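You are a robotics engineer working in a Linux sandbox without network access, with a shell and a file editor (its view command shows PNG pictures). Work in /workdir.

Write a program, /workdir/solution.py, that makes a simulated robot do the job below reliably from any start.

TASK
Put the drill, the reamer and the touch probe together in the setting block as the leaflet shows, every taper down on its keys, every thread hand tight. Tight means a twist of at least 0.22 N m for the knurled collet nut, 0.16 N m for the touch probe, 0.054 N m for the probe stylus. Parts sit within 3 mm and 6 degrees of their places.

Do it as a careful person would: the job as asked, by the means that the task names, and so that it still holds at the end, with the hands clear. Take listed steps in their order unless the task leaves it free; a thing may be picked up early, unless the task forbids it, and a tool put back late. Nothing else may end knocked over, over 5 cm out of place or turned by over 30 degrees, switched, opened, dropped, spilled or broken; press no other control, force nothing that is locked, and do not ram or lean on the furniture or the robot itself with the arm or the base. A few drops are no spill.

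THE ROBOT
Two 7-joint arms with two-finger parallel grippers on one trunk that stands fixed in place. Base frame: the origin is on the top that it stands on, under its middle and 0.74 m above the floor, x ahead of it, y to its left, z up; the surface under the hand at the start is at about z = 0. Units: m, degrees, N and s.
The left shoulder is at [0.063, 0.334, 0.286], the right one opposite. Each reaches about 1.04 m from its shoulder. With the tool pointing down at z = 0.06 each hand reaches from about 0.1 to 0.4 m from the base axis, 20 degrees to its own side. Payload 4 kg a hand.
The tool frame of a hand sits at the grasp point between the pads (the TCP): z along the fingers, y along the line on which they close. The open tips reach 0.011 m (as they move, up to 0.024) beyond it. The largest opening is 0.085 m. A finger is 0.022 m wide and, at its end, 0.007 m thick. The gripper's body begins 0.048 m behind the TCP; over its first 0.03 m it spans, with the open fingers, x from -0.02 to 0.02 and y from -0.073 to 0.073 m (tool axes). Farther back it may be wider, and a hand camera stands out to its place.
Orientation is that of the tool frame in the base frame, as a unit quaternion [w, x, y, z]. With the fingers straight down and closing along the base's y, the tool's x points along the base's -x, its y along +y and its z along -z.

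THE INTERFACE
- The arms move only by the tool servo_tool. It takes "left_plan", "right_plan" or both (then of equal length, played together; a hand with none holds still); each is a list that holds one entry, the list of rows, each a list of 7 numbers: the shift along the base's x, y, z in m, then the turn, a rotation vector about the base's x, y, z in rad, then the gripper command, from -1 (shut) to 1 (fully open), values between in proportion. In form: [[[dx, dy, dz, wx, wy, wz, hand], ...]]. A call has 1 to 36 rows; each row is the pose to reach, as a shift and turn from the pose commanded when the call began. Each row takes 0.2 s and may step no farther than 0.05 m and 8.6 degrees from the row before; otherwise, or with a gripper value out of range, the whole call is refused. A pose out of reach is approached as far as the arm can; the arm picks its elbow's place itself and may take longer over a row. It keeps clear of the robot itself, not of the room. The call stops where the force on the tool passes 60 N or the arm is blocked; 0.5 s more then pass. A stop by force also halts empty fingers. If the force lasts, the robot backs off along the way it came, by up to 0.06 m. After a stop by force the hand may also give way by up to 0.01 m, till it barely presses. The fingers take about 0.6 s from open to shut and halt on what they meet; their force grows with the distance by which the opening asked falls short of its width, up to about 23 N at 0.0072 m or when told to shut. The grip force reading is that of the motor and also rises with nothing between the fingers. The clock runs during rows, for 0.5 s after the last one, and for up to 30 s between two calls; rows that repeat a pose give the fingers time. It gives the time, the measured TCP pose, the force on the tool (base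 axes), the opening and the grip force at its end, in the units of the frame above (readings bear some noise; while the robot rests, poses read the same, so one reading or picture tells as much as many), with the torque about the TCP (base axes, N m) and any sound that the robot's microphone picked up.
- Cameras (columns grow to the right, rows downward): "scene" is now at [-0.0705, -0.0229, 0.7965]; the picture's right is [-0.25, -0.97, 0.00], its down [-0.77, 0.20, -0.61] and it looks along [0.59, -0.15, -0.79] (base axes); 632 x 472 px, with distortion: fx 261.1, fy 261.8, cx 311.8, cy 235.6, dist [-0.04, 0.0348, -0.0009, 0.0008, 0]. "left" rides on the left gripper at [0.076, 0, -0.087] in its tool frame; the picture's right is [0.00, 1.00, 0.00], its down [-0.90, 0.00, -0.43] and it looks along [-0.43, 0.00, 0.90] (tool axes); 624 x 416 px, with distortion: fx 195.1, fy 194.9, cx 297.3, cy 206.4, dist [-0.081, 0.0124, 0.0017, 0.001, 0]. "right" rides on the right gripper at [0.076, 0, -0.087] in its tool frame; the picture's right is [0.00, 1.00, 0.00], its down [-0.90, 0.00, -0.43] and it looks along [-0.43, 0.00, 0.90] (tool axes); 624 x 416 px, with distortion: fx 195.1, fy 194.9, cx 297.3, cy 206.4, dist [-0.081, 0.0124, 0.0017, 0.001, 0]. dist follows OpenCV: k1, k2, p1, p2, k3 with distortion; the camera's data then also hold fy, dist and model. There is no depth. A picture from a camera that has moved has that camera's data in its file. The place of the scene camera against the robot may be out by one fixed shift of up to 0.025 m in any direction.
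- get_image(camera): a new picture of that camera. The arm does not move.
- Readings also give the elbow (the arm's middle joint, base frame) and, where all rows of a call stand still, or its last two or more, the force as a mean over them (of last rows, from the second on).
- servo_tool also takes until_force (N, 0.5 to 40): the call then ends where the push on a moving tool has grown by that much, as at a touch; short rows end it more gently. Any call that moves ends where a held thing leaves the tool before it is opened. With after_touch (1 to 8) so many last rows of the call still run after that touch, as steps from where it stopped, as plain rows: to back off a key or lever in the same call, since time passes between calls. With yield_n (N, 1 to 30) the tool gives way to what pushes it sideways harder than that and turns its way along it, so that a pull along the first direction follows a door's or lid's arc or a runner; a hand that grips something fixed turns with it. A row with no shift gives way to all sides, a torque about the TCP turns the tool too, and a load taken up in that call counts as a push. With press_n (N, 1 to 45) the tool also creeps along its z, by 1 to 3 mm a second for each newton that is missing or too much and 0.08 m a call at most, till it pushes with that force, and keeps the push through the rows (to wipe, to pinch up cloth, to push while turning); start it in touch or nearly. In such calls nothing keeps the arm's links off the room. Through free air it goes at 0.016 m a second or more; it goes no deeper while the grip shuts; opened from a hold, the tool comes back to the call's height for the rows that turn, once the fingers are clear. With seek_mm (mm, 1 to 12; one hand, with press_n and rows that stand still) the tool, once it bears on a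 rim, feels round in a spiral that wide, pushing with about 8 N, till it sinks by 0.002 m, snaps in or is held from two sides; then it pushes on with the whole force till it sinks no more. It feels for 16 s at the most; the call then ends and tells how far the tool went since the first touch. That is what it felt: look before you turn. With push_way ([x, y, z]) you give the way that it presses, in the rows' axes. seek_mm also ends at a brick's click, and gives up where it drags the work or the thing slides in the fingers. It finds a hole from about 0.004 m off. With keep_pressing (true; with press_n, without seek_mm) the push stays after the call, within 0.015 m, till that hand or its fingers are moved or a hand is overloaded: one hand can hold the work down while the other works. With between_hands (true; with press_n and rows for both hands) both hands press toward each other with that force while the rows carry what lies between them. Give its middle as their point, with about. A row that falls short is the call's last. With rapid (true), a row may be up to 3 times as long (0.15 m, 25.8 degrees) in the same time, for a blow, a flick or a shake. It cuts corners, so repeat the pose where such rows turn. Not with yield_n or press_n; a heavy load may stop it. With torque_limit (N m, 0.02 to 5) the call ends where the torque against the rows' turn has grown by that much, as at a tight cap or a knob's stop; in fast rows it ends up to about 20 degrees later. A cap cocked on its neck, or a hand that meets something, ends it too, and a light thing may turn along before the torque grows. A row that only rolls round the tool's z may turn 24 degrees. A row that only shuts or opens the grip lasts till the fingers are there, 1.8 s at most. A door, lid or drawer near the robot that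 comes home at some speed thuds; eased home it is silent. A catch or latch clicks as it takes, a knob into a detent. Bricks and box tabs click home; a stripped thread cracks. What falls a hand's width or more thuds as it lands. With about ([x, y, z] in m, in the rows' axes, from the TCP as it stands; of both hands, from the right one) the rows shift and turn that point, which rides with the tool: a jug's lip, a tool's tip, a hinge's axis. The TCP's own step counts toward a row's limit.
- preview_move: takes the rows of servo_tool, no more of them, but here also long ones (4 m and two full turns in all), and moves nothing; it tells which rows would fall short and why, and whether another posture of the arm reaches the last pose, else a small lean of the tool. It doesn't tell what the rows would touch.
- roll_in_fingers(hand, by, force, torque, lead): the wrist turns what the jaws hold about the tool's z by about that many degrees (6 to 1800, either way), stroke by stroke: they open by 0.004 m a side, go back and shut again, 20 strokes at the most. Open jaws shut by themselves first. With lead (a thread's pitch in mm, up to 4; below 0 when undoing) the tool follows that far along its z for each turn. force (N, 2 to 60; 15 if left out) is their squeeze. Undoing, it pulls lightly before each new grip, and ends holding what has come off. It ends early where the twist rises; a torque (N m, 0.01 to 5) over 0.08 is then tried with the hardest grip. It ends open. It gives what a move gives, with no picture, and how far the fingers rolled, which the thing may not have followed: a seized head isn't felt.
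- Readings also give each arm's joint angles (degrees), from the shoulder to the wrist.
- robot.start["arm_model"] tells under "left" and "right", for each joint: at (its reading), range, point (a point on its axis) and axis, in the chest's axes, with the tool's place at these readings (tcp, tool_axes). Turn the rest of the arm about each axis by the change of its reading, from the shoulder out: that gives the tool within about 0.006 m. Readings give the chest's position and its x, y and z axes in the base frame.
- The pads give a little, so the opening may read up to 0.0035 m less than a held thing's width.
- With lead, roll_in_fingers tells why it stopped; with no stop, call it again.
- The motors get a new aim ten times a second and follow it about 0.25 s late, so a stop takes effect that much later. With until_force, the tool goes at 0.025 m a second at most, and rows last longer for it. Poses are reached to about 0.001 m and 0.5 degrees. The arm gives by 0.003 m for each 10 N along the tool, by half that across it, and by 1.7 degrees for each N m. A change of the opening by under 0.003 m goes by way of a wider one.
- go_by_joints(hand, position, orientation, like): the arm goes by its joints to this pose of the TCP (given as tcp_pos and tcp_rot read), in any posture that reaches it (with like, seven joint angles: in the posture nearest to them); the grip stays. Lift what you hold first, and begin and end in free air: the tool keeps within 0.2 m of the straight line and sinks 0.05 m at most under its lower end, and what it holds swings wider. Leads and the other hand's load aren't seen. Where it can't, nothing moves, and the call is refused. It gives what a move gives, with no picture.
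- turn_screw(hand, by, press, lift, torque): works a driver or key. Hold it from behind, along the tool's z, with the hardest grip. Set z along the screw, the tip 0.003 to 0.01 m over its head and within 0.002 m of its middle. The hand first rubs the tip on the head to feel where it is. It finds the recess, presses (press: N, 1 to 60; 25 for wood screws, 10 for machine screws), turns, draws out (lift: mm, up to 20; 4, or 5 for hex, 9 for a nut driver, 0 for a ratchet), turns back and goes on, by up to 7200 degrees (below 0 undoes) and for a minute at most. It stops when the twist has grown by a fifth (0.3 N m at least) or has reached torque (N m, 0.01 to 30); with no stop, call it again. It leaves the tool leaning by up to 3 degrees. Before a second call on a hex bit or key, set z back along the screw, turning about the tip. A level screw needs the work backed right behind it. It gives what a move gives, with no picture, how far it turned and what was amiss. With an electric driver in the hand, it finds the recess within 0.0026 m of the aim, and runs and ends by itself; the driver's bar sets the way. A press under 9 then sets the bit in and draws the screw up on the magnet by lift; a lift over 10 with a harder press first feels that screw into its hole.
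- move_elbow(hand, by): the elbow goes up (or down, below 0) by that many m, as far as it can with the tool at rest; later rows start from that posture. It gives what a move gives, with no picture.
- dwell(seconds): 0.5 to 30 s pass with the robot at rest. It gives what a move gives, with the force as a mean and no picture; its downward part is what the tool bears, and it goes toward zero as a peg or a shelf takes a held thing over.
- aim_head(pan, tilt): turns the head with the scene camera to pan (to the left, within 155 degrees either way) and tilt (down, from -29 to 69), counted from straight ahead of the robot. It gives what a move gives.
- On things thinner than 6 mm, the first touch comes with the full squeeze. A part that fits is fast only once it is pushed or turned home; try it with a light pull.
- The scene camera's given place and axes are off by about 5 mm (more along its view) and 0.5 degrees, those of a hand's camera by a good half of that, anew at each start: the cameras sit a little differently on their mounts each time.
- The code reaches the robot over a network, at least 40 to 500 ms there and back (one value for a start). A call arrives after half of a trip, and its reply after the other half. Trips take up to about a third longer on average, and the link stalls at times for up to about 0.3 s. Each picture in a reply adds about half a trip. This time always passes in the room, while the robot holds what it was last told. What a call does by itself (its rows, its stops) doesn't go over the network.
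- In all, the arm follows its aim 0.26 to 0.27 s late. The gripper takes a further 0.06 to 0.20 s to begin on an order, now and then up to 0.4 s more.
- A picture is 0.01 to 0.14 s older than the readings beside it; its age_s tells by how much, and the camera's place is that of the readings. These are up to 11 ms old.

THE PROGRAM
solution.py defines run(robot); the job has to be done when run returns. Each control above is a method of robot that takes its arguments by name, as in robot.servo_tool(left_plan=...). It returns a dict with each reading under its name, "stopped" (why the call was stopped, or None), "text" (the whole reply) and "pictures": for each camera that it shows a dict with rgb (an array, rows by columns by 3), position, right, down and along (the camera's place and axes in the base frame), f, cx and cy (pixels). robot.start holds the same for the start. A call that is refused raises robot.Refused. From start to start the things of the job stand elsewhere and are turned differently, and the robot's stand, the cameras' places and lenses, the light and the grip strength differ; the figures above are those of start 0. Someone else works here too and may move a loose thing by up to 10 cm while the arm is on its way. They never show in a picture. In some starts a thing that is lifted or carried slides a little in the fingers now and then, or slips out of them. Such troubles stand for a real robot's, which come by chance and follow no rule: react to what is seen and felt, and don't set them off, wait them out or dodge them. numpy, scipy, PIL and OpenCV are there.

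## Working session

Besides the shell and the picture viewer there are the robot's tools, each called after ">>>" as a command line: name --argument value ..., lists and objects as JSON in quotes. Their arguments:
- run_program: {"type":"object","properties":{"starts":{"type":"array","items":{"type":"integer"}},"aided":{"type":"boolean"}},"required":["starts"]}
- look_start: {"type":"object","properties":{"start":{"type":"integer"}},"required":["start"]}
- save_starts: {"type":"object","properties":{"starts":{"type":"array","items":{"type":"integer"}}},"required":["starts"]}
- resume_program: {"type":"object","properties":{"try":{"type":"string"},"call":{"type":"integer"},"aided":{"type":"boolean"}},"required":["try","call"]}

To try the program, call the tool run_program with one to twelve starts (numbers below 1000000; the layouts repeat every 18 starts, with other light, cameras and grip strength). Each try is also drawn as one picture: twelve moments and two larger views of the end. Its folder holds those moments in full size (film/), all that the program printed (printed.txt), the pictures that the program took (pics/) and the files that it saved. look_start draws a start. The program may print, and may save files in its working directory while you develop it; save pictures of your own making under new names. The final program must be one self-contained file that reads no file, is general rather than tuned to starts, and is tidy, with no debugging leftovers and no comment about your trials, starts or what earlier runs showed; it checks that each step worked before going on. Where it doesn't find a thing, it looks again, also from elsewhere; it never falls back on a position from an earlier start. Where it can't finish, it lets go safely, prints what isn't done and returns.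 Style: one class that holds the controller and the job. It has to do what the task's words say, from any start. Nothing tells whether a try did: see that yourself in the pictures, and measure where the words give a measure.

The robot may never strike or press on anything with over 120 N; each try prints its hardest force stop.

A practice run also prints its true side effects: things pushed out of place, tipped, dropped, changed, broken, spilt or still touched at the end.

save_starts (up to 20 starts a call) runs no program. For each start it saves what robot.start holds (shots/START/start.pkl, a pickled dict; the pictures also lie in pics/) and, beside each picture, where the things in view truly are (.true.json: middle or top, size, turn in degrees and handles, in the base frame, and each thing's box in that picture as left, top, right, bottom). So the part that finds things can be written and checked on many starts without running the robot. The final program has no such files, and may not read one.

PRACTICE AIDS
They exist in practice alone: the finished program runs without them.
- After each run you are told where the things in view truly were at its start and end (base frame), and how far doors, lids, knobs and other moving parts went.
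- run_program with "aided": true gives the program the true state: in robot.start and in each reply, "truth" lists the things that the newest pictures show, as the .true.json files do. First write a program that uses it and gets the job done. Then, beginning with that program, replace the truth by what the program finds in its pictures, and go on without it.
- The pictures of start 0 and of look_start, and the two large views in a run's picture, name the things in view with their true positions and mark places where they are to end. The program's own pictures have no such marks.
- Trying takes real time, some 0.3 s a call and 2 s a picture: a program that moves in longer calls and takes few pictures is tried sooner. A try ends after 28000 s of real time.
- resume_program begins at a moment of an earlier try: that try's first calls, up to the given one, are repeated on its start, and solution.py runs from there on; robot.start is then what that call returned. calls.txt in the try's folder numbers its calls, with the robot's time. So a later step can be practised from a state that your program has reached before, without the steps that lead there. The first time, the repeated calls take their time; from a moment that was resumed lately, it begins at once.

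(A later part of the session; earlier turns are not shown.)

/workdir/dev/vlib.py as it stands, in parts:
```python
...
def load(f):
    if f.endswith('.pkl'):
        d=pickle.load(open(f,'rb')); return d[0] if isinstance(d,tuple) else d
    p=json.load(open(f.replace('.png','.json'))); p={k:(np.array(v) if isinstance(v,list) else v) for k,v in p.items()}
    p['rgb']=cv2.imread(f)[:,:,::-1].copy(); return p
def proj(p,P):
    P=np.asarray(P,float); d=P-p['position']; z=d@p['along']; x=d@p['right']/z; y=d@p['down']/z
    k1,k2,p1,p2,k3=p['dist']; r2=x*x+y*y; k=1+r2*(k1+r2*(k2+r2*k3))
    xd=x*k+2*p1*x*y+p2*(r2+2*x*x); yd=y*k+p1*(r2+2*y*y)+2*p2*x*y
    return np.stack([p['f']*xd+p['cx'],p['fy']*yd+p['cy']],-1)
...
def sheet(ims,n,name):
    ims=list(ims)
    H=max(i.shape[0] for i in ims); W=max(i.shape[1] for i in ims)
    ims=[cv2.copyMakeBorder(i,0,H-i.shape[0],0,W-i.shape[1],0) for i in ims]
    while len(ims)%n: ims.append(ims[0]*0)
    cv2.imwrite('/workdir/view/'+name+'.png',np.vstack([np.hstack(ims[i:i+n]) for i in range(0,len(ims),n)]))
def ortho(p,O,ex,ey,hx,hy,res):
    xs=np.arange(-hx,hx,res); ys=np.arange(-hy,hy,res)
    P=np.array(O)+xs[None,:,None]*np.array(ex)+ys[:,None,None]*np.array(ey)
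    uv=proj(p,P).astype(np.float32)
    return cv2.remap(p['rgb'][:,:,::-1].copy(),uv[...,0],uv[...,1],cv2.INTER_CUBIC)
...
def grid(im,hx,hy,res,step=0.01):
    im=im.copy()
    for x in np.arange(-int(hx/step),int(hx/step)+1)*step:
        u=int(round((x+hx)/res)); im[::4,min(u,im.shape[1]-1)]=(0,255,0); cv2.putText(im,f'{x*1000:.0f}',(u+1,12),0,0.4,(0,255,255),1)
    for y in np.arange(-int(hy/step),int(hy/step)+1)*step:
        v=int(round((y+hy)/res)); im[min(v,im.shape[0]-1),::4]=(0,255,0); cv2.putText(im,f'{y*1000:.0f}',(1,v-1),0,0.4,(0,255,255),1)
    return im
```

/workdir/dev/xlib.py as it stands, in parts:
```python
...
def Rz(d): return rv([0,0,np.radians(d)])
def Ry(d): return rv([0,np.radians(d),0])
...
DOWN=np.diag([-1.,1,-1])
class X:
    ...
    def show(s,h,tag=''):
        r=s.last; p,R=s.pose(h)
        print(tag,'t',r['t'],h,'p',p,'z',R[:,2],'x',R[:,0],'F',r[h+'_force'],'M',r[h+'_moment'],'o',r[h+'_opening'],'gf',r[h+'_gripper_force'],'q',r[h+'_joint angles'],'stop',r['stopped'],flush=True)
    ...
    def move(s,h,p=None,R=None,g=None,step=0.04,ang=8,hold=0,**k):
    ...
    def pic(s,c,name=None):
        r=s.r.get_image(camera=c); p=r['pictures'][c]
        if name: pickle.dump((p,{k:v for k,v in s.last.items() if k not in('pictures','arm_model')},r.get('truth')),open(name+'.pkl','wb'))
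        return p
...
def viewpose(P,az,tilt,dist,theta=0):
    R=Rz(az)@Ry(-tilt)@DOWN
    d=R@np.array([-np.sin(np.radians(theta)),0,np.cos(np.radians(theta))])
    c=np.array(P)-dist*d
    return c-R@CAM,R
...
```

```bash
cd /workdir; python3 -c "
import json,pickle
for i in [0,18,4,22,40,7,25,8,26,14,1004,17,5003]:
    seen={}
    for c in ['scene','left','right']:
        for t in json.load(open(f'shots/{i}/pics/000_{c}.true.json'))['things']:
            seen[(t['name'],tuple(t.get('centre',t.get('top',()))))]=t
    s=pickle.load(open(f'shots/{i}/start.pkl','rb'))
    print('---',i,'L',s['left_tcp_pos'],'R',s['right_tcp_pos'],'head',s['head pan, tilt'], s['pictures']['scene']['f'],s['pictures']['scene']['rgb'].shape,s['pictures']['left']['f'],s['pictures']['left']['cx'],s['pictures']['left']['dist'])
    print('; '.join(f\"{k[0].split()[-1][:6]} {k[1][0]:.3f},{k[1][1]:.3f}\" for k,t in sorted(seen.items())[:8]))
"; cd dev; cat > k1.py <<'EOF'
import pickle,numpy as np
from scipy.spatial.transform import Rotation as Rot
np.set_printoptions(precision=4, suppress=True, linewidth=160)
S=[pickle.load(open(f'../shots/{i}/start.pkl','rb')) for i in range(18)]
def fk(m,q):
    R=np.eye(3); t=np.zeros(3); pts=[]
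    for a,p,d in zip(m['axis'],m['point'],np.radians(np.array(q)-m['at'])):
        a=np.array(a)/np.linalg.norm(a); p=np.array(p); pts.append(R@p+t)
        r=Rot.from_rotvec(a*d).as_matrix(); t=t+R@(p-r@p); R=R@r
    return np.array(pts),R@m['tcp']+t,R@np.array(m['tool_axes']).T
for h in ('left','right'):
    for i in (0,4):
        pts,t,R=fk(S[i]['arm_model'][h],np.zeros(7)); print(h,i); print(pts.T,t,R.ravel())
    print([np.round((fk(S[0]['arm_model'][h],s[h+'_joint angles'])[1]+s['chest position']-s[h+'_tcp_pos'])*1000,1).tolist() for s in S[:8]])
EOF
python3 k1.py
```

```text
--- 0 L [0.4524, -0.0816, 0.2752] R [0.3898, -0.4403, 0.3286] head [-14.4, 52.2] 261.1 (472, 632, 3) 195.1 297.3 [-0.081   0.0124  0.0017  0.001   0.    ]
collet 0.176,0.132; collet 0.289,-0.275; chuck 0.231,-0.124; chuck 0.302,-0.032; nut 0.191,-0.261; nut 0.274,-0.391; leafle 0.741,-0.239; shank 0.390,-0.055
--- 18 L [0.4549, -0.0668, 0.3731] R [0.4711, -0.4964, 0.3579] head [-11.9, 59.8] 257.7 (472, 632, 3) 195.1 297.3 [-0.081   0.0124  0.0017  0.001   0.    ]
collet 0.176,0.132; collet 0.289,-0.275; chuck 0.231,-0.123; chuck 0.302,-0.032; nut 0.191,-0.261; nut 0.274,-0.391; leafle 0.741,-0.239; shank 0.390,-0.055
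--- 4 L [0.4583, 0.5723, 0.3185] R [0.3758, 0.0193, 0.2745] head [31.2, 64.0] 242.3 (472, 632, 3) 195.1 297.3 [-0.081   0.0124  0.0017  0.001   0.    ]
collet 0.084,0.073; collet 0.184,0.305; chuck 0.217,0.260; chuck 0.376,0.449; nut 0.152,0.244; nut 0.413,0.194; leafle 0.557,-0.029; shank 0.412,0.638
--- 22 L [0.38, 0.432, 0.3749] R [0.3742, 0.0377, 0.2521] head [24.2, 61.6] 295.8 (472, 632, 3) 195.1 297.3 [-0.081   0.0124  0.0017  0.001   0.    ]
collet 0.084,0.073; collet 0.184,0.305; chuck 0.217,0.260; chuck 0.376,0.449; nut 0.152,0.244; nut 0.413,0.194; leafle 0.557,-0.029; shank 0.412,0.638
--- 40 L [0.3681, 0.5676, 0.376] R [0.3755, 0.0183, 0.3181] head [27.3, 53.0] 242.3 (472, 632, 3) 195.1 297.3 [-0.081   0.0124  0.0017  0.001   0.    ]
collet 0.084,0.073; collet 0.184,0.305; chuck 0.217,0.260; chuck 0.376,0.449; nut 0.152,0.244; nut 0.413,0.194; leafle 0.557,-0.029; shank 0.412,0.638
--- 7 L [0.5433, 0.0134, 0.2952] R [0.4537, -0.5268, 0.3225] head [-0.3, 65.1] 305.5 (472, 632, 3) 195.1 297.3 [-0.081   0.0124  0.0017  0.001   0.    ]
collet 0.206,-0.278; collet 0.531,-0.216; chuck 0.232,-0.232; chuck 0.276,-0.049; nut 0.374,-0.396; nut 0.486,-0.048; leafle 0.737,-0.192; shank 0.132,0.064
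--- 25 L [0.4596, 0.0151, 0.3792] R [0.4483, -0.3836, 0.3499] head [-21.3, 61.1] 289.6 (472, 632, 3) 195.1 297.3 [-0.081   0.0124  0.0017  0.001   0.    ]
collet 0.206,-0.278; collet 0.531,-0.216; chuck 0.232,-0.232; chuck 0.276,-0.049; nut 0.374,-0.396; nut 0.486,-0.048; leafle 0.737,-0.192; shank 0.132,0.064
--- 8 L [0.5405, 0.0551, 0.3261] R [0.3525, -0.2955, 0.3612] head [1.2, 67.0] 317.3 (472, 632, 3) 195.1 297.3 [-0.081   0.0124  0.0017  0.001   0.    ]
collet 0.132,-0.209; collet 0.483,-0.146; chuck 0.306,0.095; chuck 0.368,-0.029; nut 0.065,-0.098; nut 0.225,-0.282; leafle 0.685,-0.302; shank 0.123,0.211
--- 26 L [0.5425, 0.0347, 0.3086] R [0.4126, -0.4423, 0.3027] head [-3.5, 64.4] 279.0 (472, 632, 3) 195.1 297.3 [-0.081   0.0124  0.0017  0.001   0.    ]
collet 0.132,-0.209; collet 0.483,-0.146; chuck 0.306,0.095; chuck 0.368,-0.029; nut 0.065,-0.098; nut 0.225,-0.282; leafle 0.685,-0.302; shank 0.123,0.211
--- 14 L [0.4548, -0.0668, 0.382] R [0.4067, -0.6331, 0.2751] head [-18.2, 59.5] 288.4 (472, 632, 3) 195.1 297.3 [-0.081   0.0124  0.0017  0.001   0.    ]
collet 0.347,0.060; collet 0.364,-0.298; chuck 0.122,-0.242; chuck 0.232,-0.204; nut 0.430,-0.512; nut 0.468,-0.146; shank 0.216,-0.098; stylus 0.517,-0.408
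--- 1004 L [0.5434, -0.0033, 0.2817] R [0.4213, -0.6235, 0.2787] head [-18.6, 59.9] 240.7 (472, 632, 3) 195.1 297.3 [-0.081   0.0124  0.0017  0.001   0.    ]
collet 0.347,0.060; collet 0.364,-0.298; chuck 0.122,-0.242; chuck 0.232,-0.204; nut 0.430,-0.512; nut 0.468,-0.146; leafle 0.808,-0.270; shank 0.216,-0.098
--- 17 L [0.4585, -0.033, 0.3822] R [0.3803, -0.525, 0.3821] head [-36.5, 63.0] 248.5 (472, 632, 3) 195.1 297.3 [-0.081   0.0124  0.0017  0.001   0.    ]
collet 0.340,-0.334; collet 0.409,-0.297; chuck 0.056,-0.156; chuck 0.420,-0.025; nut 0.261,-0.198; nut 0.495,-0.052; leafle 0.708,-0.259; shank 0.194,-0.289
--- 5003 L [0.4526, -0.0813, 0.3267] R [0.4443, -0.4796, 0.3166] head [-21.8, 62.1] 241.4 (472, 632, 3) 195.1 297.3 [-0.081   0.0124  0.0017  0.001   0.    ]
collet 0.340,-0.334; collet 0.409,-0.297; chuck 0.056,-0.156; chuck 0.420,-0.025; nut 0.261,-0.198; nut 0.495,-0.051; leafle 0.708,-0.258; shank 0.194,-0.289
left 0
[[ 0.06    0.06    0.06    0.0599  0.0599  0.0599  0.0599]
 [ 0.33    0.3354  0.3417  0.3353  0.329   0.3289  0.3287]
 [-0.1283  0.      0.2104  0.4208  0.6293  0.7352  0.9027]] [0.0599 0.3287 1.0447] [-1.     -0.0001 -0.0002  0.0001 -1.      0.0001 -0.0002  0.0001  1.    ]
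left 4
[[ 0.06    0.06    0.06    0.06    0.0599  0.0599  0.06  ]
 [ 0.33    0.3354  0.3418  0.3354  0.329   0.3289  0.3286]
 [-0.1283  0.      0.2104  0.4208  0.6291  0.7351  0.9026]] [0.06   0.3286 1.0446] [-1.      0.0003 -0.     -0.0003 -1.     -0.0001 -0.     -0.0001  1.    ]
[[0.3, 0.5, 0.1], [0.2, 0.1, -0.0], [0.0, -0.7, 0.8], [0.2, 0.2, -0.3], [0.4, -0.2, 0.6], [0.1, 0.3, 0.3], [-0.2, -0.2, 0.1], [-0.3, -0.3, 0.0]]
right 0
[[ 0.06    0.06    0.06    0.06    0.06    0.06    0.06  ]
 [-0.33   -0.3353 -0.3417 -0.3354 -0.329  -0.3288 -0.3287]
 [-0.1283  0.      0.2104  0.4208  0.6292  0.7351  0.9025]] [ 0.06   -0.3287  1.0446] [-1.      0.0001 -0.     -0.0001 -1.     -0.     -0.     -0.      1.    ]
right 4
[[ 0.06    0.06    0.06    0.0599  0.0599  0.0599  0.0599]
 [-0.33   -0.3354 -0.3418 -0.3353 -0.329  -0.3288 -0.3286]
 [-0.1283  0.      0.2104  0.4208  0.6293  0.7351  0.9026]] [ 0.0599 -0.3286  1.0446] [-1.     -0.0001 -0.0001  0.0001 -1.      0.0001 -0.0001  0.0001  1.    ]
[[0.3, 0.7, 0.2], [-0.3, 0.6, -0.2], [0.5, -0.2, -0.3], [0.2, -0.2, -0.1], [0.3, 0.1, -0.0], [-0.3, -0.2, -0.1], [0.0, -0.1, 0.2], [0.5, 0.3, 0.1]]
```

```bash
cd /workdir/dev; cat > e3.py <<'EOF'
def run(robot):
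    x=X(robot)
    x.move('left',[0.40,0.15,0.40],DOWN)
    x.move('right',[0.40,-0.35,0.40],DOWN)
    # right camera looks along +y at the left gripper
    Rr=Rz(90)@Ry(-75)@DOWN
    x.move('right',[0.40,-0.05,0.55],Rr); x.show('right')
    x.pic('right','g0')
    x.move('left',[0.40,0.15,0.40],Rz(90)@DOWN); x.pic('right','g1')
    x.move('right',[0.40,-0.01,0.50],Rr); x.show('right')
    for i,g in enumerate((1,0.3,-0.3,-1)):
        x.move('left',g=g,hold=5); x.show('left'); x.pic('right',f'g{2+i}'); x.pic('left',f'gl{i}')
    x.move('right',[0.40,-0.35,0.40],DOWN)
    x.move('left',[0.30,0.25,0.45],DOWN,g=1)
    x.move('right',[0.30,-0.1,0.25],Rz(60)@DOWN)
    x.move('right',[0.22,0.0,0.25],Rz(150)@DOWN); x.show('right'); x.pic('right','m0')
    x.move('right',[0.16,-0.1,0.2],Rz(130)@DOWN); x.show('right'); x.pic('right','m1')
    x.move('right',[0.22,0.0,0.3],Rz(150)@Ry(-30)@DOWN); x.show('right'); x.pic('right','m2')
    x.move('right',[0.3,-0.1,0.25],Rz(45)@DOWN)
    p,R=viewpose([0.307,-0.12,0.02],45,20,0.2,10); x.move('right',p,R); x.show('right'); x.pic('right','lab')
    r=robot.preview_move(right_plan=[[[0,0,-0.05,0,0,0,1],[-0.3,0.1,-0.05,0,0,0,1],[0.8,0,0,0,0,0,1]]]); print(r)
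EOF
cat xlib.py e3.py > ../solution.py
```

```text
(no output)
```

>>> run_program --starts '[8]'

```text
start 8: the program ran to its end; ended at 44 s after 32 calls; force stops 0; side effects: none; picture: runs/006_start8/film.png
truly, at the start (base frame, m): collet chuck middle [0.368, -0.029, 0.023], turned 119.0 degrees; collet middle [0.483, -0.146, 0.017], turned -106.0 degrees; collet chuck middle [0.306, 0.095, 0.023], turned 138.0 degrees; collet middle [0.132, -0.209, 0.017], turned 85.0 degrees; twist drill middle [0.46, -0.356, 0.049], turned -43.0 degrees; reamer middle [0.419, -0.401, 0.042], turned -43.0 degrees; probe shank middle [0.123, 0.211, 0.019], turned 14.0 degrees; knurled collet nut middle [0.225, -0.282, 0.014], turned -156.0 degrees; knurled collet nut middle [0.065, -0.098, 0.014], turned -43.0 degrees; touch probe middle [0.242, -0.152, 0.021], turned -135.0 degrees; probe stylus middle [0.378, -0.445, 0.043], turned -43.0 degrees; tool board middle [0.419, -0.401, 0.011], turned -43.0 degrees; leaflet middle [0.685, -0.302, 0.133], turned -43.0 degrees
truly, at the end (base frame, m): collet chuck middle [0.368, -0.029, 0.023], turned 119.0 degrees; collet middle [0.483, -0.146, 0.017], turned -106.0 degrees; collet chuck middle [0.306, 0.095, 0.023], turned 138.0 degrees; collet middle [0.132, -0.209, 0.017], turned 85.0 degrees; twist drill middle [0.46, -0.356, 0.049], turned -43.0 degrees; reamer middle [0.419, -0.401, 0.042], turned -43.0 degrees; probe shank middle [0.123, 0.211, 0.019], turned 14.0 degrees; knurled collet nut middle [0.225, -0.282, 0.014], turned -156.0 degrees; knurled collet nut middle [0.065, -0.098, 0.014], turned -43.0 degrees; touch probe middle [0.242, -0.152, 0.021], turned -135.0 degrees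; probe stylus middle [0.378, -0.445, 0.043], turned -43.0 degrees; taper carrier middle [0.164, 0.099, 0.037], turned -40.0 degrees; tool board middle [0.419, -0.401, 0.011], turned -43.0 degrees; leaflet middle [0.685, -0.302, 0.133], turned -43.0 degrees
.8 right p [ 0.4008 -0.0508  0.551 ] z [ 0.004   0.9672 -0.2538] x [-0.0005 -0.2538 -0.9672] F [0.3, -0.1, 0.3] M [0.03, 0.0, -0.02] o 0.0853 gf 0.0 q [151.8, -79.3, 27.4, 99.8, 62.0, 71.0, 175.3] stop None
 t 12.2 right p [ 0.3993 -0.0091  0.498 ] z [-0.0028  0.9649 -0.2626] x [ 0.0014 -0.2626 -0.9649] F [0.3, 0.0, -0.5] M [0.02, 0.02, 0.04] o 0.0853 gf 0.1 q [154.4, -83.4, 33.6, 106.9, 67.9, 65.1, 173.0] stop None
 t 14.2 left p [0.4003 0.1497 0.3975] z [ 0.      0.0028 -1.    ] x [ 0.     -1.     -0.0028] F [0.0, 0.1, -0.1] M [0.0, -0.01, 0.0] o 0.0853 gf 0.1 q [16.9, 10.4, -13.7, 78.7, 2.5, 91.3, 59.6] stop None
 t 17.4 left p [0.4003 0.1497 0.3975] z [ 0.      0.0028 -1.    ] x [ 0.     -1.     -0.0028] F [-0.2, 1.2, -0.2] M [0.0, -0.01, 0.01] o 0.0553 gf 0.1 q [16.9, 10.4, -13.7, 78.7, 2.5, 91.3, 59.6] stop None
 t 20.5 left p [0.4003 0.1497 0.3975] z [ 0.      0.0028 -1.    ] x [ 0.     -1.     -0.0028] F [-0.6, -0.2, 0.5] M [-0.03, 0.01, 0.04] o 0.0304 gf 0.0 q [16.9, 10.4, -13.7, 78.7, 2.5, 91.3, 59.6] stop None
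 t 23.6 left p [0.4002 0.1497 0.3974] z [ 0.      0.0028 -1.    ] x [ 0.     -1.     -0.0028] F [-0.1, 0.2, -0.2] M [0.02, -0.01, -0.03] o 0.0001 gf 27.7 q [16.9, 10.4, -13.7, 78.7, 2.5, 91.3, 59.6] stop None
 t 35.9 right p [ 0.2597 -0.0516  0.2504] z [ 0.0012  0.0016 -1.    ] x [ 0.2731 -0.962  -0.0012] F [0.1, 0.2, -0.1] M [-0.03, 0.0, -0.01] o 0.0853 gf 0.0 q [175.5, -49.2, 74.3, 110.0, 46.9, 88.1, 175.2] stop None
 t 37.4 right p [ 0.2275 -0.0695  0.2319] z [-0.0039  0.005  -1.    ] x [ 0.4014 -0.9159 -0.0061] F [-0.3, -1.0, 0.7] M [0.01, 0.01, 0.01] o 0.0853 gf 0.1 q [175.3, -50.3, 71.1, 117.3, 46.8, 85.5, 175.9] stop None
 t 38.8 right p [ 0.2269 -0.0666  0.2373] z [-0.031   0.0523 -0.9981] x [ 0.4388 -0.8965 -0.0606] F [0.3, -0.7, 0.1] M [0.02, 0.01, 0.0] o 0.0853 gf 0.1 q [175.2, -55.1, 66.1, 117.4, 48.6, 88.4, 175.2] stop None
 t 43.4 right p [ 0.307  -0.121   0.1377] z [ 0.2394  0.2412 -0.9405] x [-0.6683 -0.6617 -0.3398] F [0.6, 1.3, -0.1] M [-0.02, -0.02, 0.0] o 0.0853 gf 0.0 q [152.3, -36.7, 89.9, 143.4, 76.6, 41.4, 105.8] stop None
{'stopped': None, 'text': 'right hand would fall short: row 1, 2, 3 (row 1: joint 4 at its end (1 is at the shoulder); short by 0.03 m and 0.0 degrees; no clear posture reaches the last pose from here)', 'right hand would fall short': 'row 1, 2, 3 (row 1: joint 4 at its end (1 is at the shoulder); short by 0.03 m and 0.0 degrees; no clear posture reaches the last pose from here)', 'pictures': {}}
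```

```bash
cd /workdir/dev; python3 -c "
from vlib import *
d='../runs/006_start8/'
L=lambda n:load(d+n+'.pkl')
ims=[]
for n in ('g0','g1','g2','g4'):
    ims.append(grid(ortho(L(n),[0.4,0.15,0.398+0.11],[-1,0,0],[0,0,-1],0.11,0.16,0.00047),0.11,0.16,0.00047,0.02))
sheet(ims,4,'a')
sheet([L(n)['rgb'][:,:,::-1] for n in ('m0','m2','lab','gl0','gl2','gl3')],3,'b')
"
```

```text
(no output)
```

View /workdir/view/a.png

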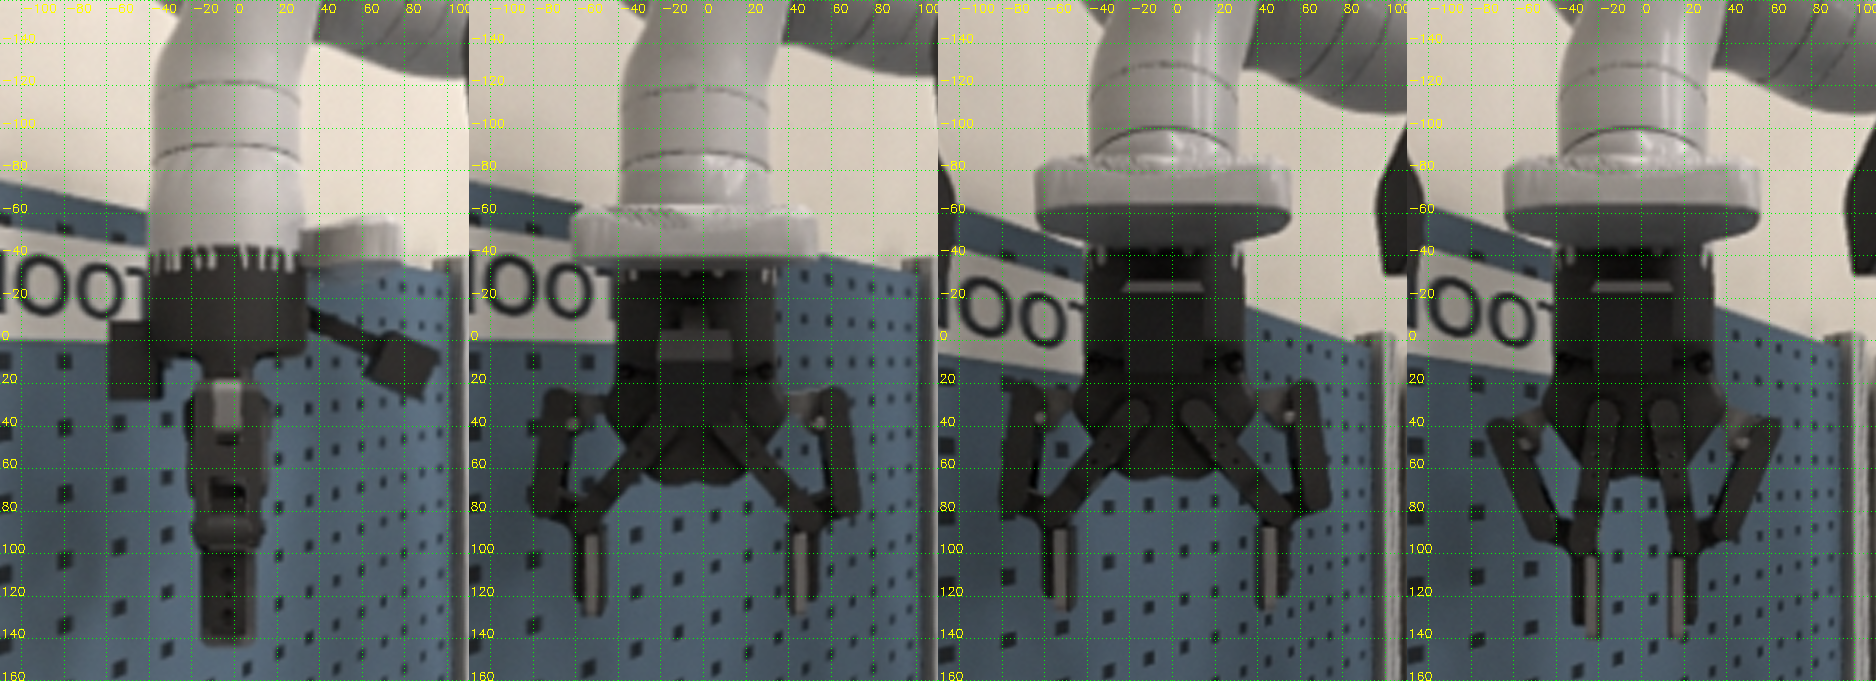

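View /workdir/view/b.png

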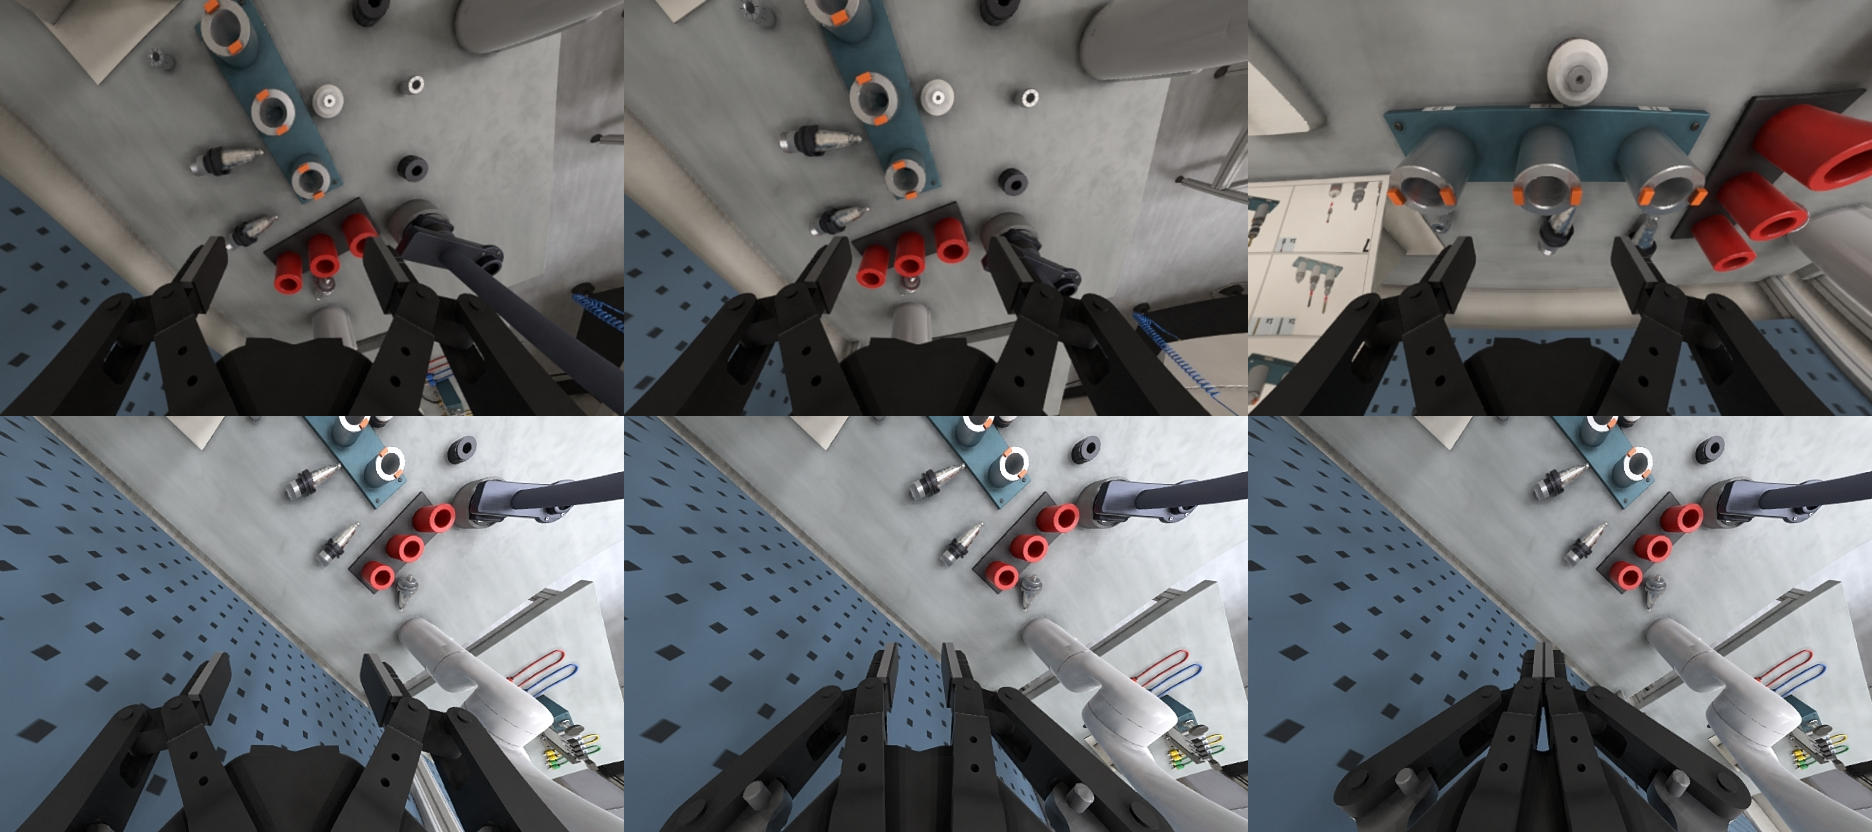

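```bash
cd /workdir/dev; python3 -c "
from vlib import *
ims=[]
for i in (0,4,7,8,9,15):
    p=load(f'../shots/{i}/pics/000_scene.png')
    im=grid(ortho(p,[0.3,0,0],[0,-1,0],[-1,0,0],0.75,0.6,0.0024),0.75,0.6,0.0024,0.1)
    for t in json.load(open(f'../shots/{i}/pics/000_scene.true.json'))['things']:
        c=t['centre']; cv2.circle(im,(int((0.75-c[1])/0.0024),int((0.9-c[0])/0.0024)),2,(0,0,255),-1)
    ims.append(im)
sheet(ims,3,'a')
for i in range(18):
    p=load(f'../shots/{i}/pics/000_scene.png'); e=[]
    for t in json.load(open(f'../shots/{i}/pics/000_scene.true.json'))['things']:
        if 'nut' in t['name']:
            u=proj(p,t['centre']); g=cv2.GaussianBlur(p['rgb'].astype(np.float32).mean(2),(0,0),3); a,b=int(u[0]),int(u[1]); w=g[b-12:b+13,a-12:a+13]; k=np.unravel_index(w.argmin(),w.shape); e.append((int(k[1]-12),int(k[0]-12)))
    print(i,e,end='; ')
"
```

```text
0 [(1, 2), (0, 1)]; 1 [(4, -3), (3, -3)]; 2 [(3, 0), (2, 0)]; 3 [(-4, 2), (-4, 2)]; 4 [(-2, -2), (-2, -3)]; 5 [(-2, -2), (-1, -3)]; 6 [(-5, 3), (-7, 1)]; 7 [(-3, -2), (-3, -1)]; 8 [(0, 3), (0, 4)]; 9 [(3, 4), (2, 4)]; 10 [(-1, 3), (-2, 4)]; 11 [(-3, -1), (-2, 0)]; 12 [(-2, 0), (-2, -2)]; 13 [(-2, 2), (-2, 4)]; 14 [(4, -1), (5, 0)]; 15 [(2, 3), (1, 2)]; 16 [(3, -2), (1, 1)]; 17 [(-7, 1), (-6, 1)]; 
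```

View /workdir/view/a.png

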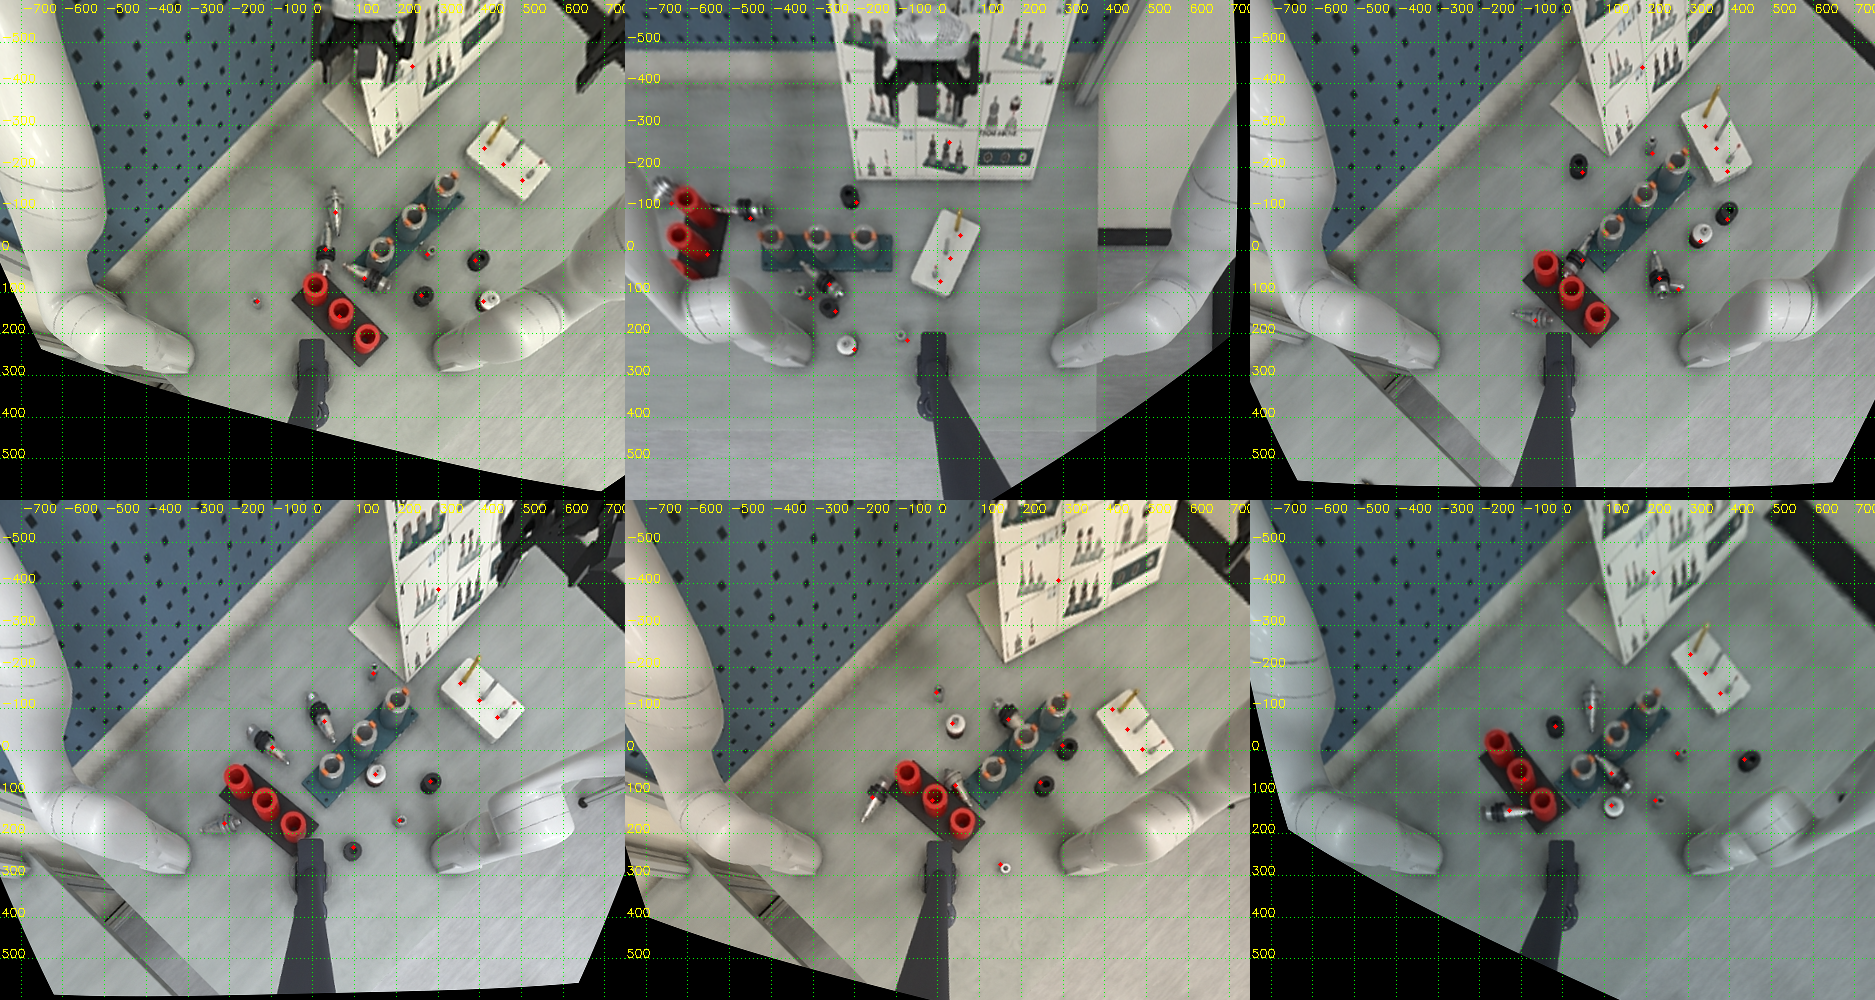

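```bash
cd /workdir
cd dev; cat > a_geom.py <<'EOF'
"""Assembles a drill, a reamer and a touch probe in the setting block."""
from types import SimpleNamespace as Thing

import cv2
import numpy as np
from scipy import ndimage
from scipy.optimize import least_squares
from scipy.spatial.transform import Rotation

HANDS = ("left", "right")
OTHER = {"left": "right", "right": "left"}
X, Y, UP = np.eye(3)
DOWN = np.diag([-1.0, 1.0, -1.0])
MM = 0.001
FULL_OPENING = 0.085
CAMERA = np.array([0.076, 0.0, -0.087])


def unit(v):
    return v / np.maximum(np.linalg.norm(v, axis=-1, keepdims=True), 1e-12)


def norm(v):
    return np.linalg.norm(v, axis=-1)


def spin(axis, angle):
    """Rotation matrices about one unit axis, by an angle or an array of angles (rad)."""
    k = np.array([[0, -axis[2], axis[1]], [axis[2], 0, -axis[0]], [-axis[1], axis[0], 0]])
    angle = np.asarray(angle, float)[..., None, None]
    return np.eye(3) + np.sin(angle) * k + (1 - np.cos(angle)) * (k @ k)


def turn(axis, degrees):
    return spin(axis, np.radians(degrees))


def from_rotvec(w):
    return Rotation.from_rotvec(w).as_matrix()


def to_rotvec(rot):
    return Rotation.from_matrix(rot).as_rotvec()


def heading(degrees):
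    return turn(UP, degrees) @ X


def bearing(v):
    return np.degrees(np.arctan2(v[1], v[0]))


def angle_between(a, b):
    return np.degrees(np.arccos(np.clip(np.sum(unit(a) * unit(b), -1), -1, 1)))


def wrap(angle):
    return (angle + np.pi) % (2 * np.pi) - np.pi


def across(axis):
    """Two unit vectors square to an axis; the first is level."""
    a = np.cross(UP, axis)
    a = unit(a) if norm(a) > 1e-6 else X
    return a, np.cross(axis, a)


def swing(a, b):
    """The shortest rotation that takes unit vector a to b."""
    w = np.cross(a, b)
    return spin(unit(w) if norm(w) > 1e-9 else across(a)[0], np.arctan2(norm(w), a @ b))


def at_height(p, z):
    return np.array([p[0], p[1], z])


def tip_reach(opening):
    """How far the finger tips stand beyond the TCP at an opening."""
    lean = (opening / 2 - 0.0049) / 0.0572
    return min(0.024, 0.011 + 0.0572 * (np.sqrt(1 - lean ** 2) - 0.754))


def hand_spheres(opening):
    """Gripper, camera and wrist as spheres (x, y, z, radius) in the tool frame."""
    tip, half = tip_reach(opening), opening / 2
    finger = [(x, half + y, tip, 0) for x in (-0.011, 0.011) for y in (0, 0.007)]
    finger += [(x, half + 0.0035, tip - 0.0035, 0.0035) for x in (-0.008, 0, 0.008)]
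    finger += [(x, half + 0.0065, tip - z, 0.0067) for x in (-0.0055, 0.0055) for z in (0.011, 0.019, 0.027, 0.035)]
    finger += [(x, half + y, tip - 0.049, 0.0105) for x in (-0.009, 0.009) for y in (0.011, 0.021)]
    knuckle, root = np.array([half + 0.023, tip - 0.05]), np.array([0.062, tip - 0.098])
    finger += [(x, *(knuckle + s * (root - knuckle)), 0.012) for x in (-0.005, 0.005) for s in (0.3, 0.65, 1.0)]
    body = [(0, y, -0.068, 0.021) for y in (-0.022, 0, 0.022)]
    body += [(0, y, -0.09, 0.023) for y in (-0.025, 0.025)]
    body += [(0, 0, -z, 0.042) for z in (0.125, 0.16, 0.195, 0.23)]
    body += [(0.081, 0, -0.099, 0.025), (0.05, 0, -0.115, 0.018), (-0.045, 0, -0.098, 0.021)]
    body += [(0.06, y, -0.155, 0.023) for y in (-0.028, 0, 0.028)]
    return np.array(finger + [(x, -y, z, r) for x, y, z, r in finger] + body)


def box(centre, rot, half):
    return ("box", np.asarray(centre, float), rot, np.asarray(half, float))


def rod(a, b, radius):
    a, b = np.asarray(a, float), np.asarray(b, float)
    return ("rod", (a + b) / 2, unit(b - a), np.array([radius, norm(b - a) / 2]))


def solid_distance(solid, points):
    """Signed distance of points from a box or a cylinder."""
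    kind, centre, frame, half = solid
    d = points - centre
    if kind == "box":
        out = np.abs(d @ frame) - half
    else:
        h = d @ frame
        out = np.stack([np.sqrt(np.maximum(np.sum(d * d, -1) - h * h, 0)), np.abs(h)], -1) - half
    return norm(np.maximum(out, 0)) + np.minimum(out.max(-1), 0)


def clearance(spheres, solids, limit=0.06):
    """Least gap, up to a limit, between each set of spheres (..., n, 4) and the solids."""
    flat = spheres.reshape(-1, 4)
    gap = np.full(len(flat), limit)
    for solid in solids:
        reach = norm(solid[3]) + limit + flat[:, 3]
        d = flat[:, :3] - solid[1]
        near = np.flatnonzero(np.einsum("ij,ij->i", d, d) < reach * reach)
        if len(near):
            gap[near] = np.minimum(gap[near], solid_distance(solid, flat[near, :3]) - flat[near, 3])
    return gap.reshape(spheres.shape[:-1]).min(-1)


def placed(spheres, pos, rot):
    """Spheres of the tool frame carried to one or many poses."""
    centres = np.einsum("...ij,nj->...ni", rot, spheres[:, :3]) + np.asarray(pos)[..., None, :]
    return np.concatenate([centres, np.broadcast_to(spheres[:, 3:], centres.shape[:-1] + (1,))], -1)


# ---------------------------------------------------------------- arm kinematics

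def forward(arm, q):
    """Joint points, joint axes, TCP and tool axes for joint angles (..., 7) in rad."""
    q = np.asarray(q, float) - arm.at
    rot, shift = np.broadcast_to(np.eye(3), q.shape[:-1] + (3, 3)), np.zeros(q.shape[:-1] + (3,))
    points, axes = [], []
    for i in range(7):
        points.append(rot @ arm.points[i] + shift)
        axes.append(rot @ arm.axes[i])
        rot = rot @ spin(arm.axes[i], q[..., i])
        shift = points[-1] - rot @ arm.points[i]
    return np.stack(points, -2), np.stack(axes, -2), rot @ arm.tcp + shift, rot @ arm.tool


def make_arm(model, chest):
    arm = Thing(at=np.radians(model["at"]), limits=np.radians(model["range"]), points=model["point"] + chest,
                axes=unit(np.array(model["axis"])), tcp=model["tcp"] + chest,
                tool=Rotation.from_matrix(np.transpose(model["tool_axes"])).as_matrix())
    arm.points, arm.axes, arm.tcp, arm.tool = forward(arm, np.zeros(7))
    arm.at = np.zeros(7)
    arm.signs = np.sign(arm.axes.sum(1))
    arm.shoulder = at_height(arm.points[0], arm.points[1, 2])
    arm.upper, arm.fore, arm.hand = np.diff([*arm.points[[1, 3, 5], 2], arm.tcp[2]])
    return arm


def refine(arm, q, pos, rot, steps=4):
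    """Newton steps from joint angles q toward a tool pose; returns the angles and what is missing."""
    for step in range(steps + 1):
        points, axes, tcp, tool = forward(arm, q)
        twist = np.cross(np.swapaxes(tool, -1, -2), np.swapaxes(rot, -1, -2)).sum(-2) / 2
        error = np.concatenate([pos - tcp, 0.2 * twist], -1)
        if step < steps:
            jac = np.concatenate([np.cross(axes, tcp[..., None, :] - points), 0.2 * axes], -1)
            square = np.swapaxes(jac, -1, -2) @ jac + 1e-5 * np.eye(6)
            q = q + np.clip((jac @ np.linalg.solve(square, error[..., None]))[..., 0], -0.4, 0.4)
    return q, norm(error)


def postures(arm, pos, rot, swivels):
    """Rough joint angles (poses, postures, 7) for tool poses: each elbow swivel with both wrist bends."""
    def euler(r, sign):
        return np.stack([np.arctan2(sign * r[..., 1, 2], sign * r[..., 0, 2]),
                         sign * np.arccos(np.clip(r[..., 2, 2], -1, 1)),
                         np.arctan2(sign * r[..., 2, 1], -sign * r[..., 2, 0])], -1)

    line = pos - arm.hand * rot[:, :, 2] - arm.shoulder
    span, line = norm(line), unit(line)
    bend = np.arccos(np.clip((span ** 2 - arm.upper ** 2 - arm.fore ** 2) / (2 * arm.upper * arm.fore), -1, 1))
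    rise = np.arctan2(arm.fore * np.sin(bend), arm.upper + arm.fore * np.cos(bend))[:, None, None]
    side = unit(np.cross(UP, line))[:, None]
    top = np.cross(line[:, None], side)
    swivels = np.radians(swivels)[None, :, None]
    out = np.cos(swivels) * top + np.sin(swivels) * side
    upper = np.cos(rise) * line[:, None] + np.sin(rise) * out
    hinge = np.cross(out, line[:, None])
    frame = np.stack([np.cross(hinge, upper), hinge, upper], -1)
    wrist = np.swapaxes(frame @ spin(Y, bend)[:, None], -1, -2) @ (rot @ arm.tool.T)[:, None]
    bends = np.broadcast_to(bend[:, None, None], frame.shape[:2] + (1,))
    return np.concatenate([np.concatenate([euler(frame, s), bends, euler(wrist, w)], -1)
                           for s in (1, -1) for w in (1, -1)], 1) * arm.signs


def limit_room(arm, q):
    return np.minimum(q - arm.limits[:, 0], arm.limits[:, 1] - q)


def link_spheres(points):
    """Upper arm, forearm and wrist as spheres, from the joint points."""
    rows = []
    for a, b, radius, count in ((1, 3, 0.056, 8), (3, 5, 0.05, 7), (5, 6, 0.046, 3)):
        for s in np.linspace(0, 1, count) if a < 5 else (0.25, 0.5):
            centre = points[..., a, :] * (1 - s) + points[..., b, :] * s
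            rows.append(np.concatenate([centre, np.full(centre.shape[:-1] + (1,), radius)], -1))
    return np.stack(rows, -2)
EOF
cat > k2.py <<'EOF'
from a_geom import *
import pickle,time
np.set_printoptions(precision=3, suppress=True, linewidth=160)
s=pickle.load(open('../shots/8/start.pkl','rb'))
for h in HANDS:
    arm=make_arm(s['arm_model'][h],np.array(s['chest position'])); print(arm.signs,arm.upper,arm.fore,arm.hand,arm.shoulder)
    pos=np.array([s[h+'_tcp_pos']]); rot=DOWN[None]
    q=postures(arm,pos,rot,np.array([-20,0,20.]))
    print(np.degrees(q[0,:4]), norm(forward(arm,q)[2]-pos)); q2,e=refine(arm,q,pos[:,None],rot[:,None]); print(np.degrees(q2[0,:3]),e, s[h+'_joint angles'])
EOF
python3 k2.py
```

```text
[-1.  1.  1.  1.  1.  1.  1.] 0.42084000457284937 0.31438324231113834 0.3094999973009531 [0.06  0.33  0.286]
[[ 42.749  36.612  29.003  54.718 -16.826  92.174 160.574]
 [ 29.76   34.647   0.     54.718  -0.006  90.64  150.23 ]
 [ 16.771  36.612 -29.003  54.718  16.813  92.172 139.885]
 [ 42.749  36.612  29.003  54.718 163.174 -92.174 -19.426]] [[0.006 0.001 0.006 0.006 0.001 0.006 0.024 0.025 0.024 0.023 0.024 0.023]]
[[ 42.947  35.794  29.106  55.497 -16.546  92.189 160.702]
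 [ 29.624  34.653   0.009  54.69   -0.008  90.65  150.382]
 [ 16.994  37.42  -28.848  53.917  17.06   92.149 140.038]] [[0. 0. 0. 0. 0. 0. 0. 0. 0. 0. 0. 0.]] [20.1, 36.3, -21.2, 54.2, 12.3, 91.4, 142.9]
[ 1.  1. -1.  1. -1.  1. -1.] 0.4208020441364753 0.31440571474586143 0.3095000093924125 [ 0.06  -0.33   0.286]
[[ -86.253   12.679 -108.682   98.923   12.048   85.304  156.141]
 [-173.256    2.416 -180.      98.923    0.006   83.491  173.26 ]
 [  99.741   12.679  108.682   98.923  -12.037   85.3   -169.621]
 [ -86.253   12.679 -108.682   98.923 -167.952  -85.304  -23.859]] [[0.02  0.025 0.02  0.02  0.024 0.02  0.015 0.001 0.014 0.014 0.001 0.014]]
[[ -81.306   10.406  -98.624   97.4     10.344   84.279  161.495]
 [-175.407    2.466 -177.452   98.98     0.111   83.492  177.938]
 [ 104.964   13.691  117.69   100.448  -12.128   86.105 -165.755]] [[0. 0. 0. 0. 0. 0. 0. 0. 0. 0. 0. 0.]] [110.0, -31.3, 65.1, 100.4, 28.2, 93.5, 133.3]
```

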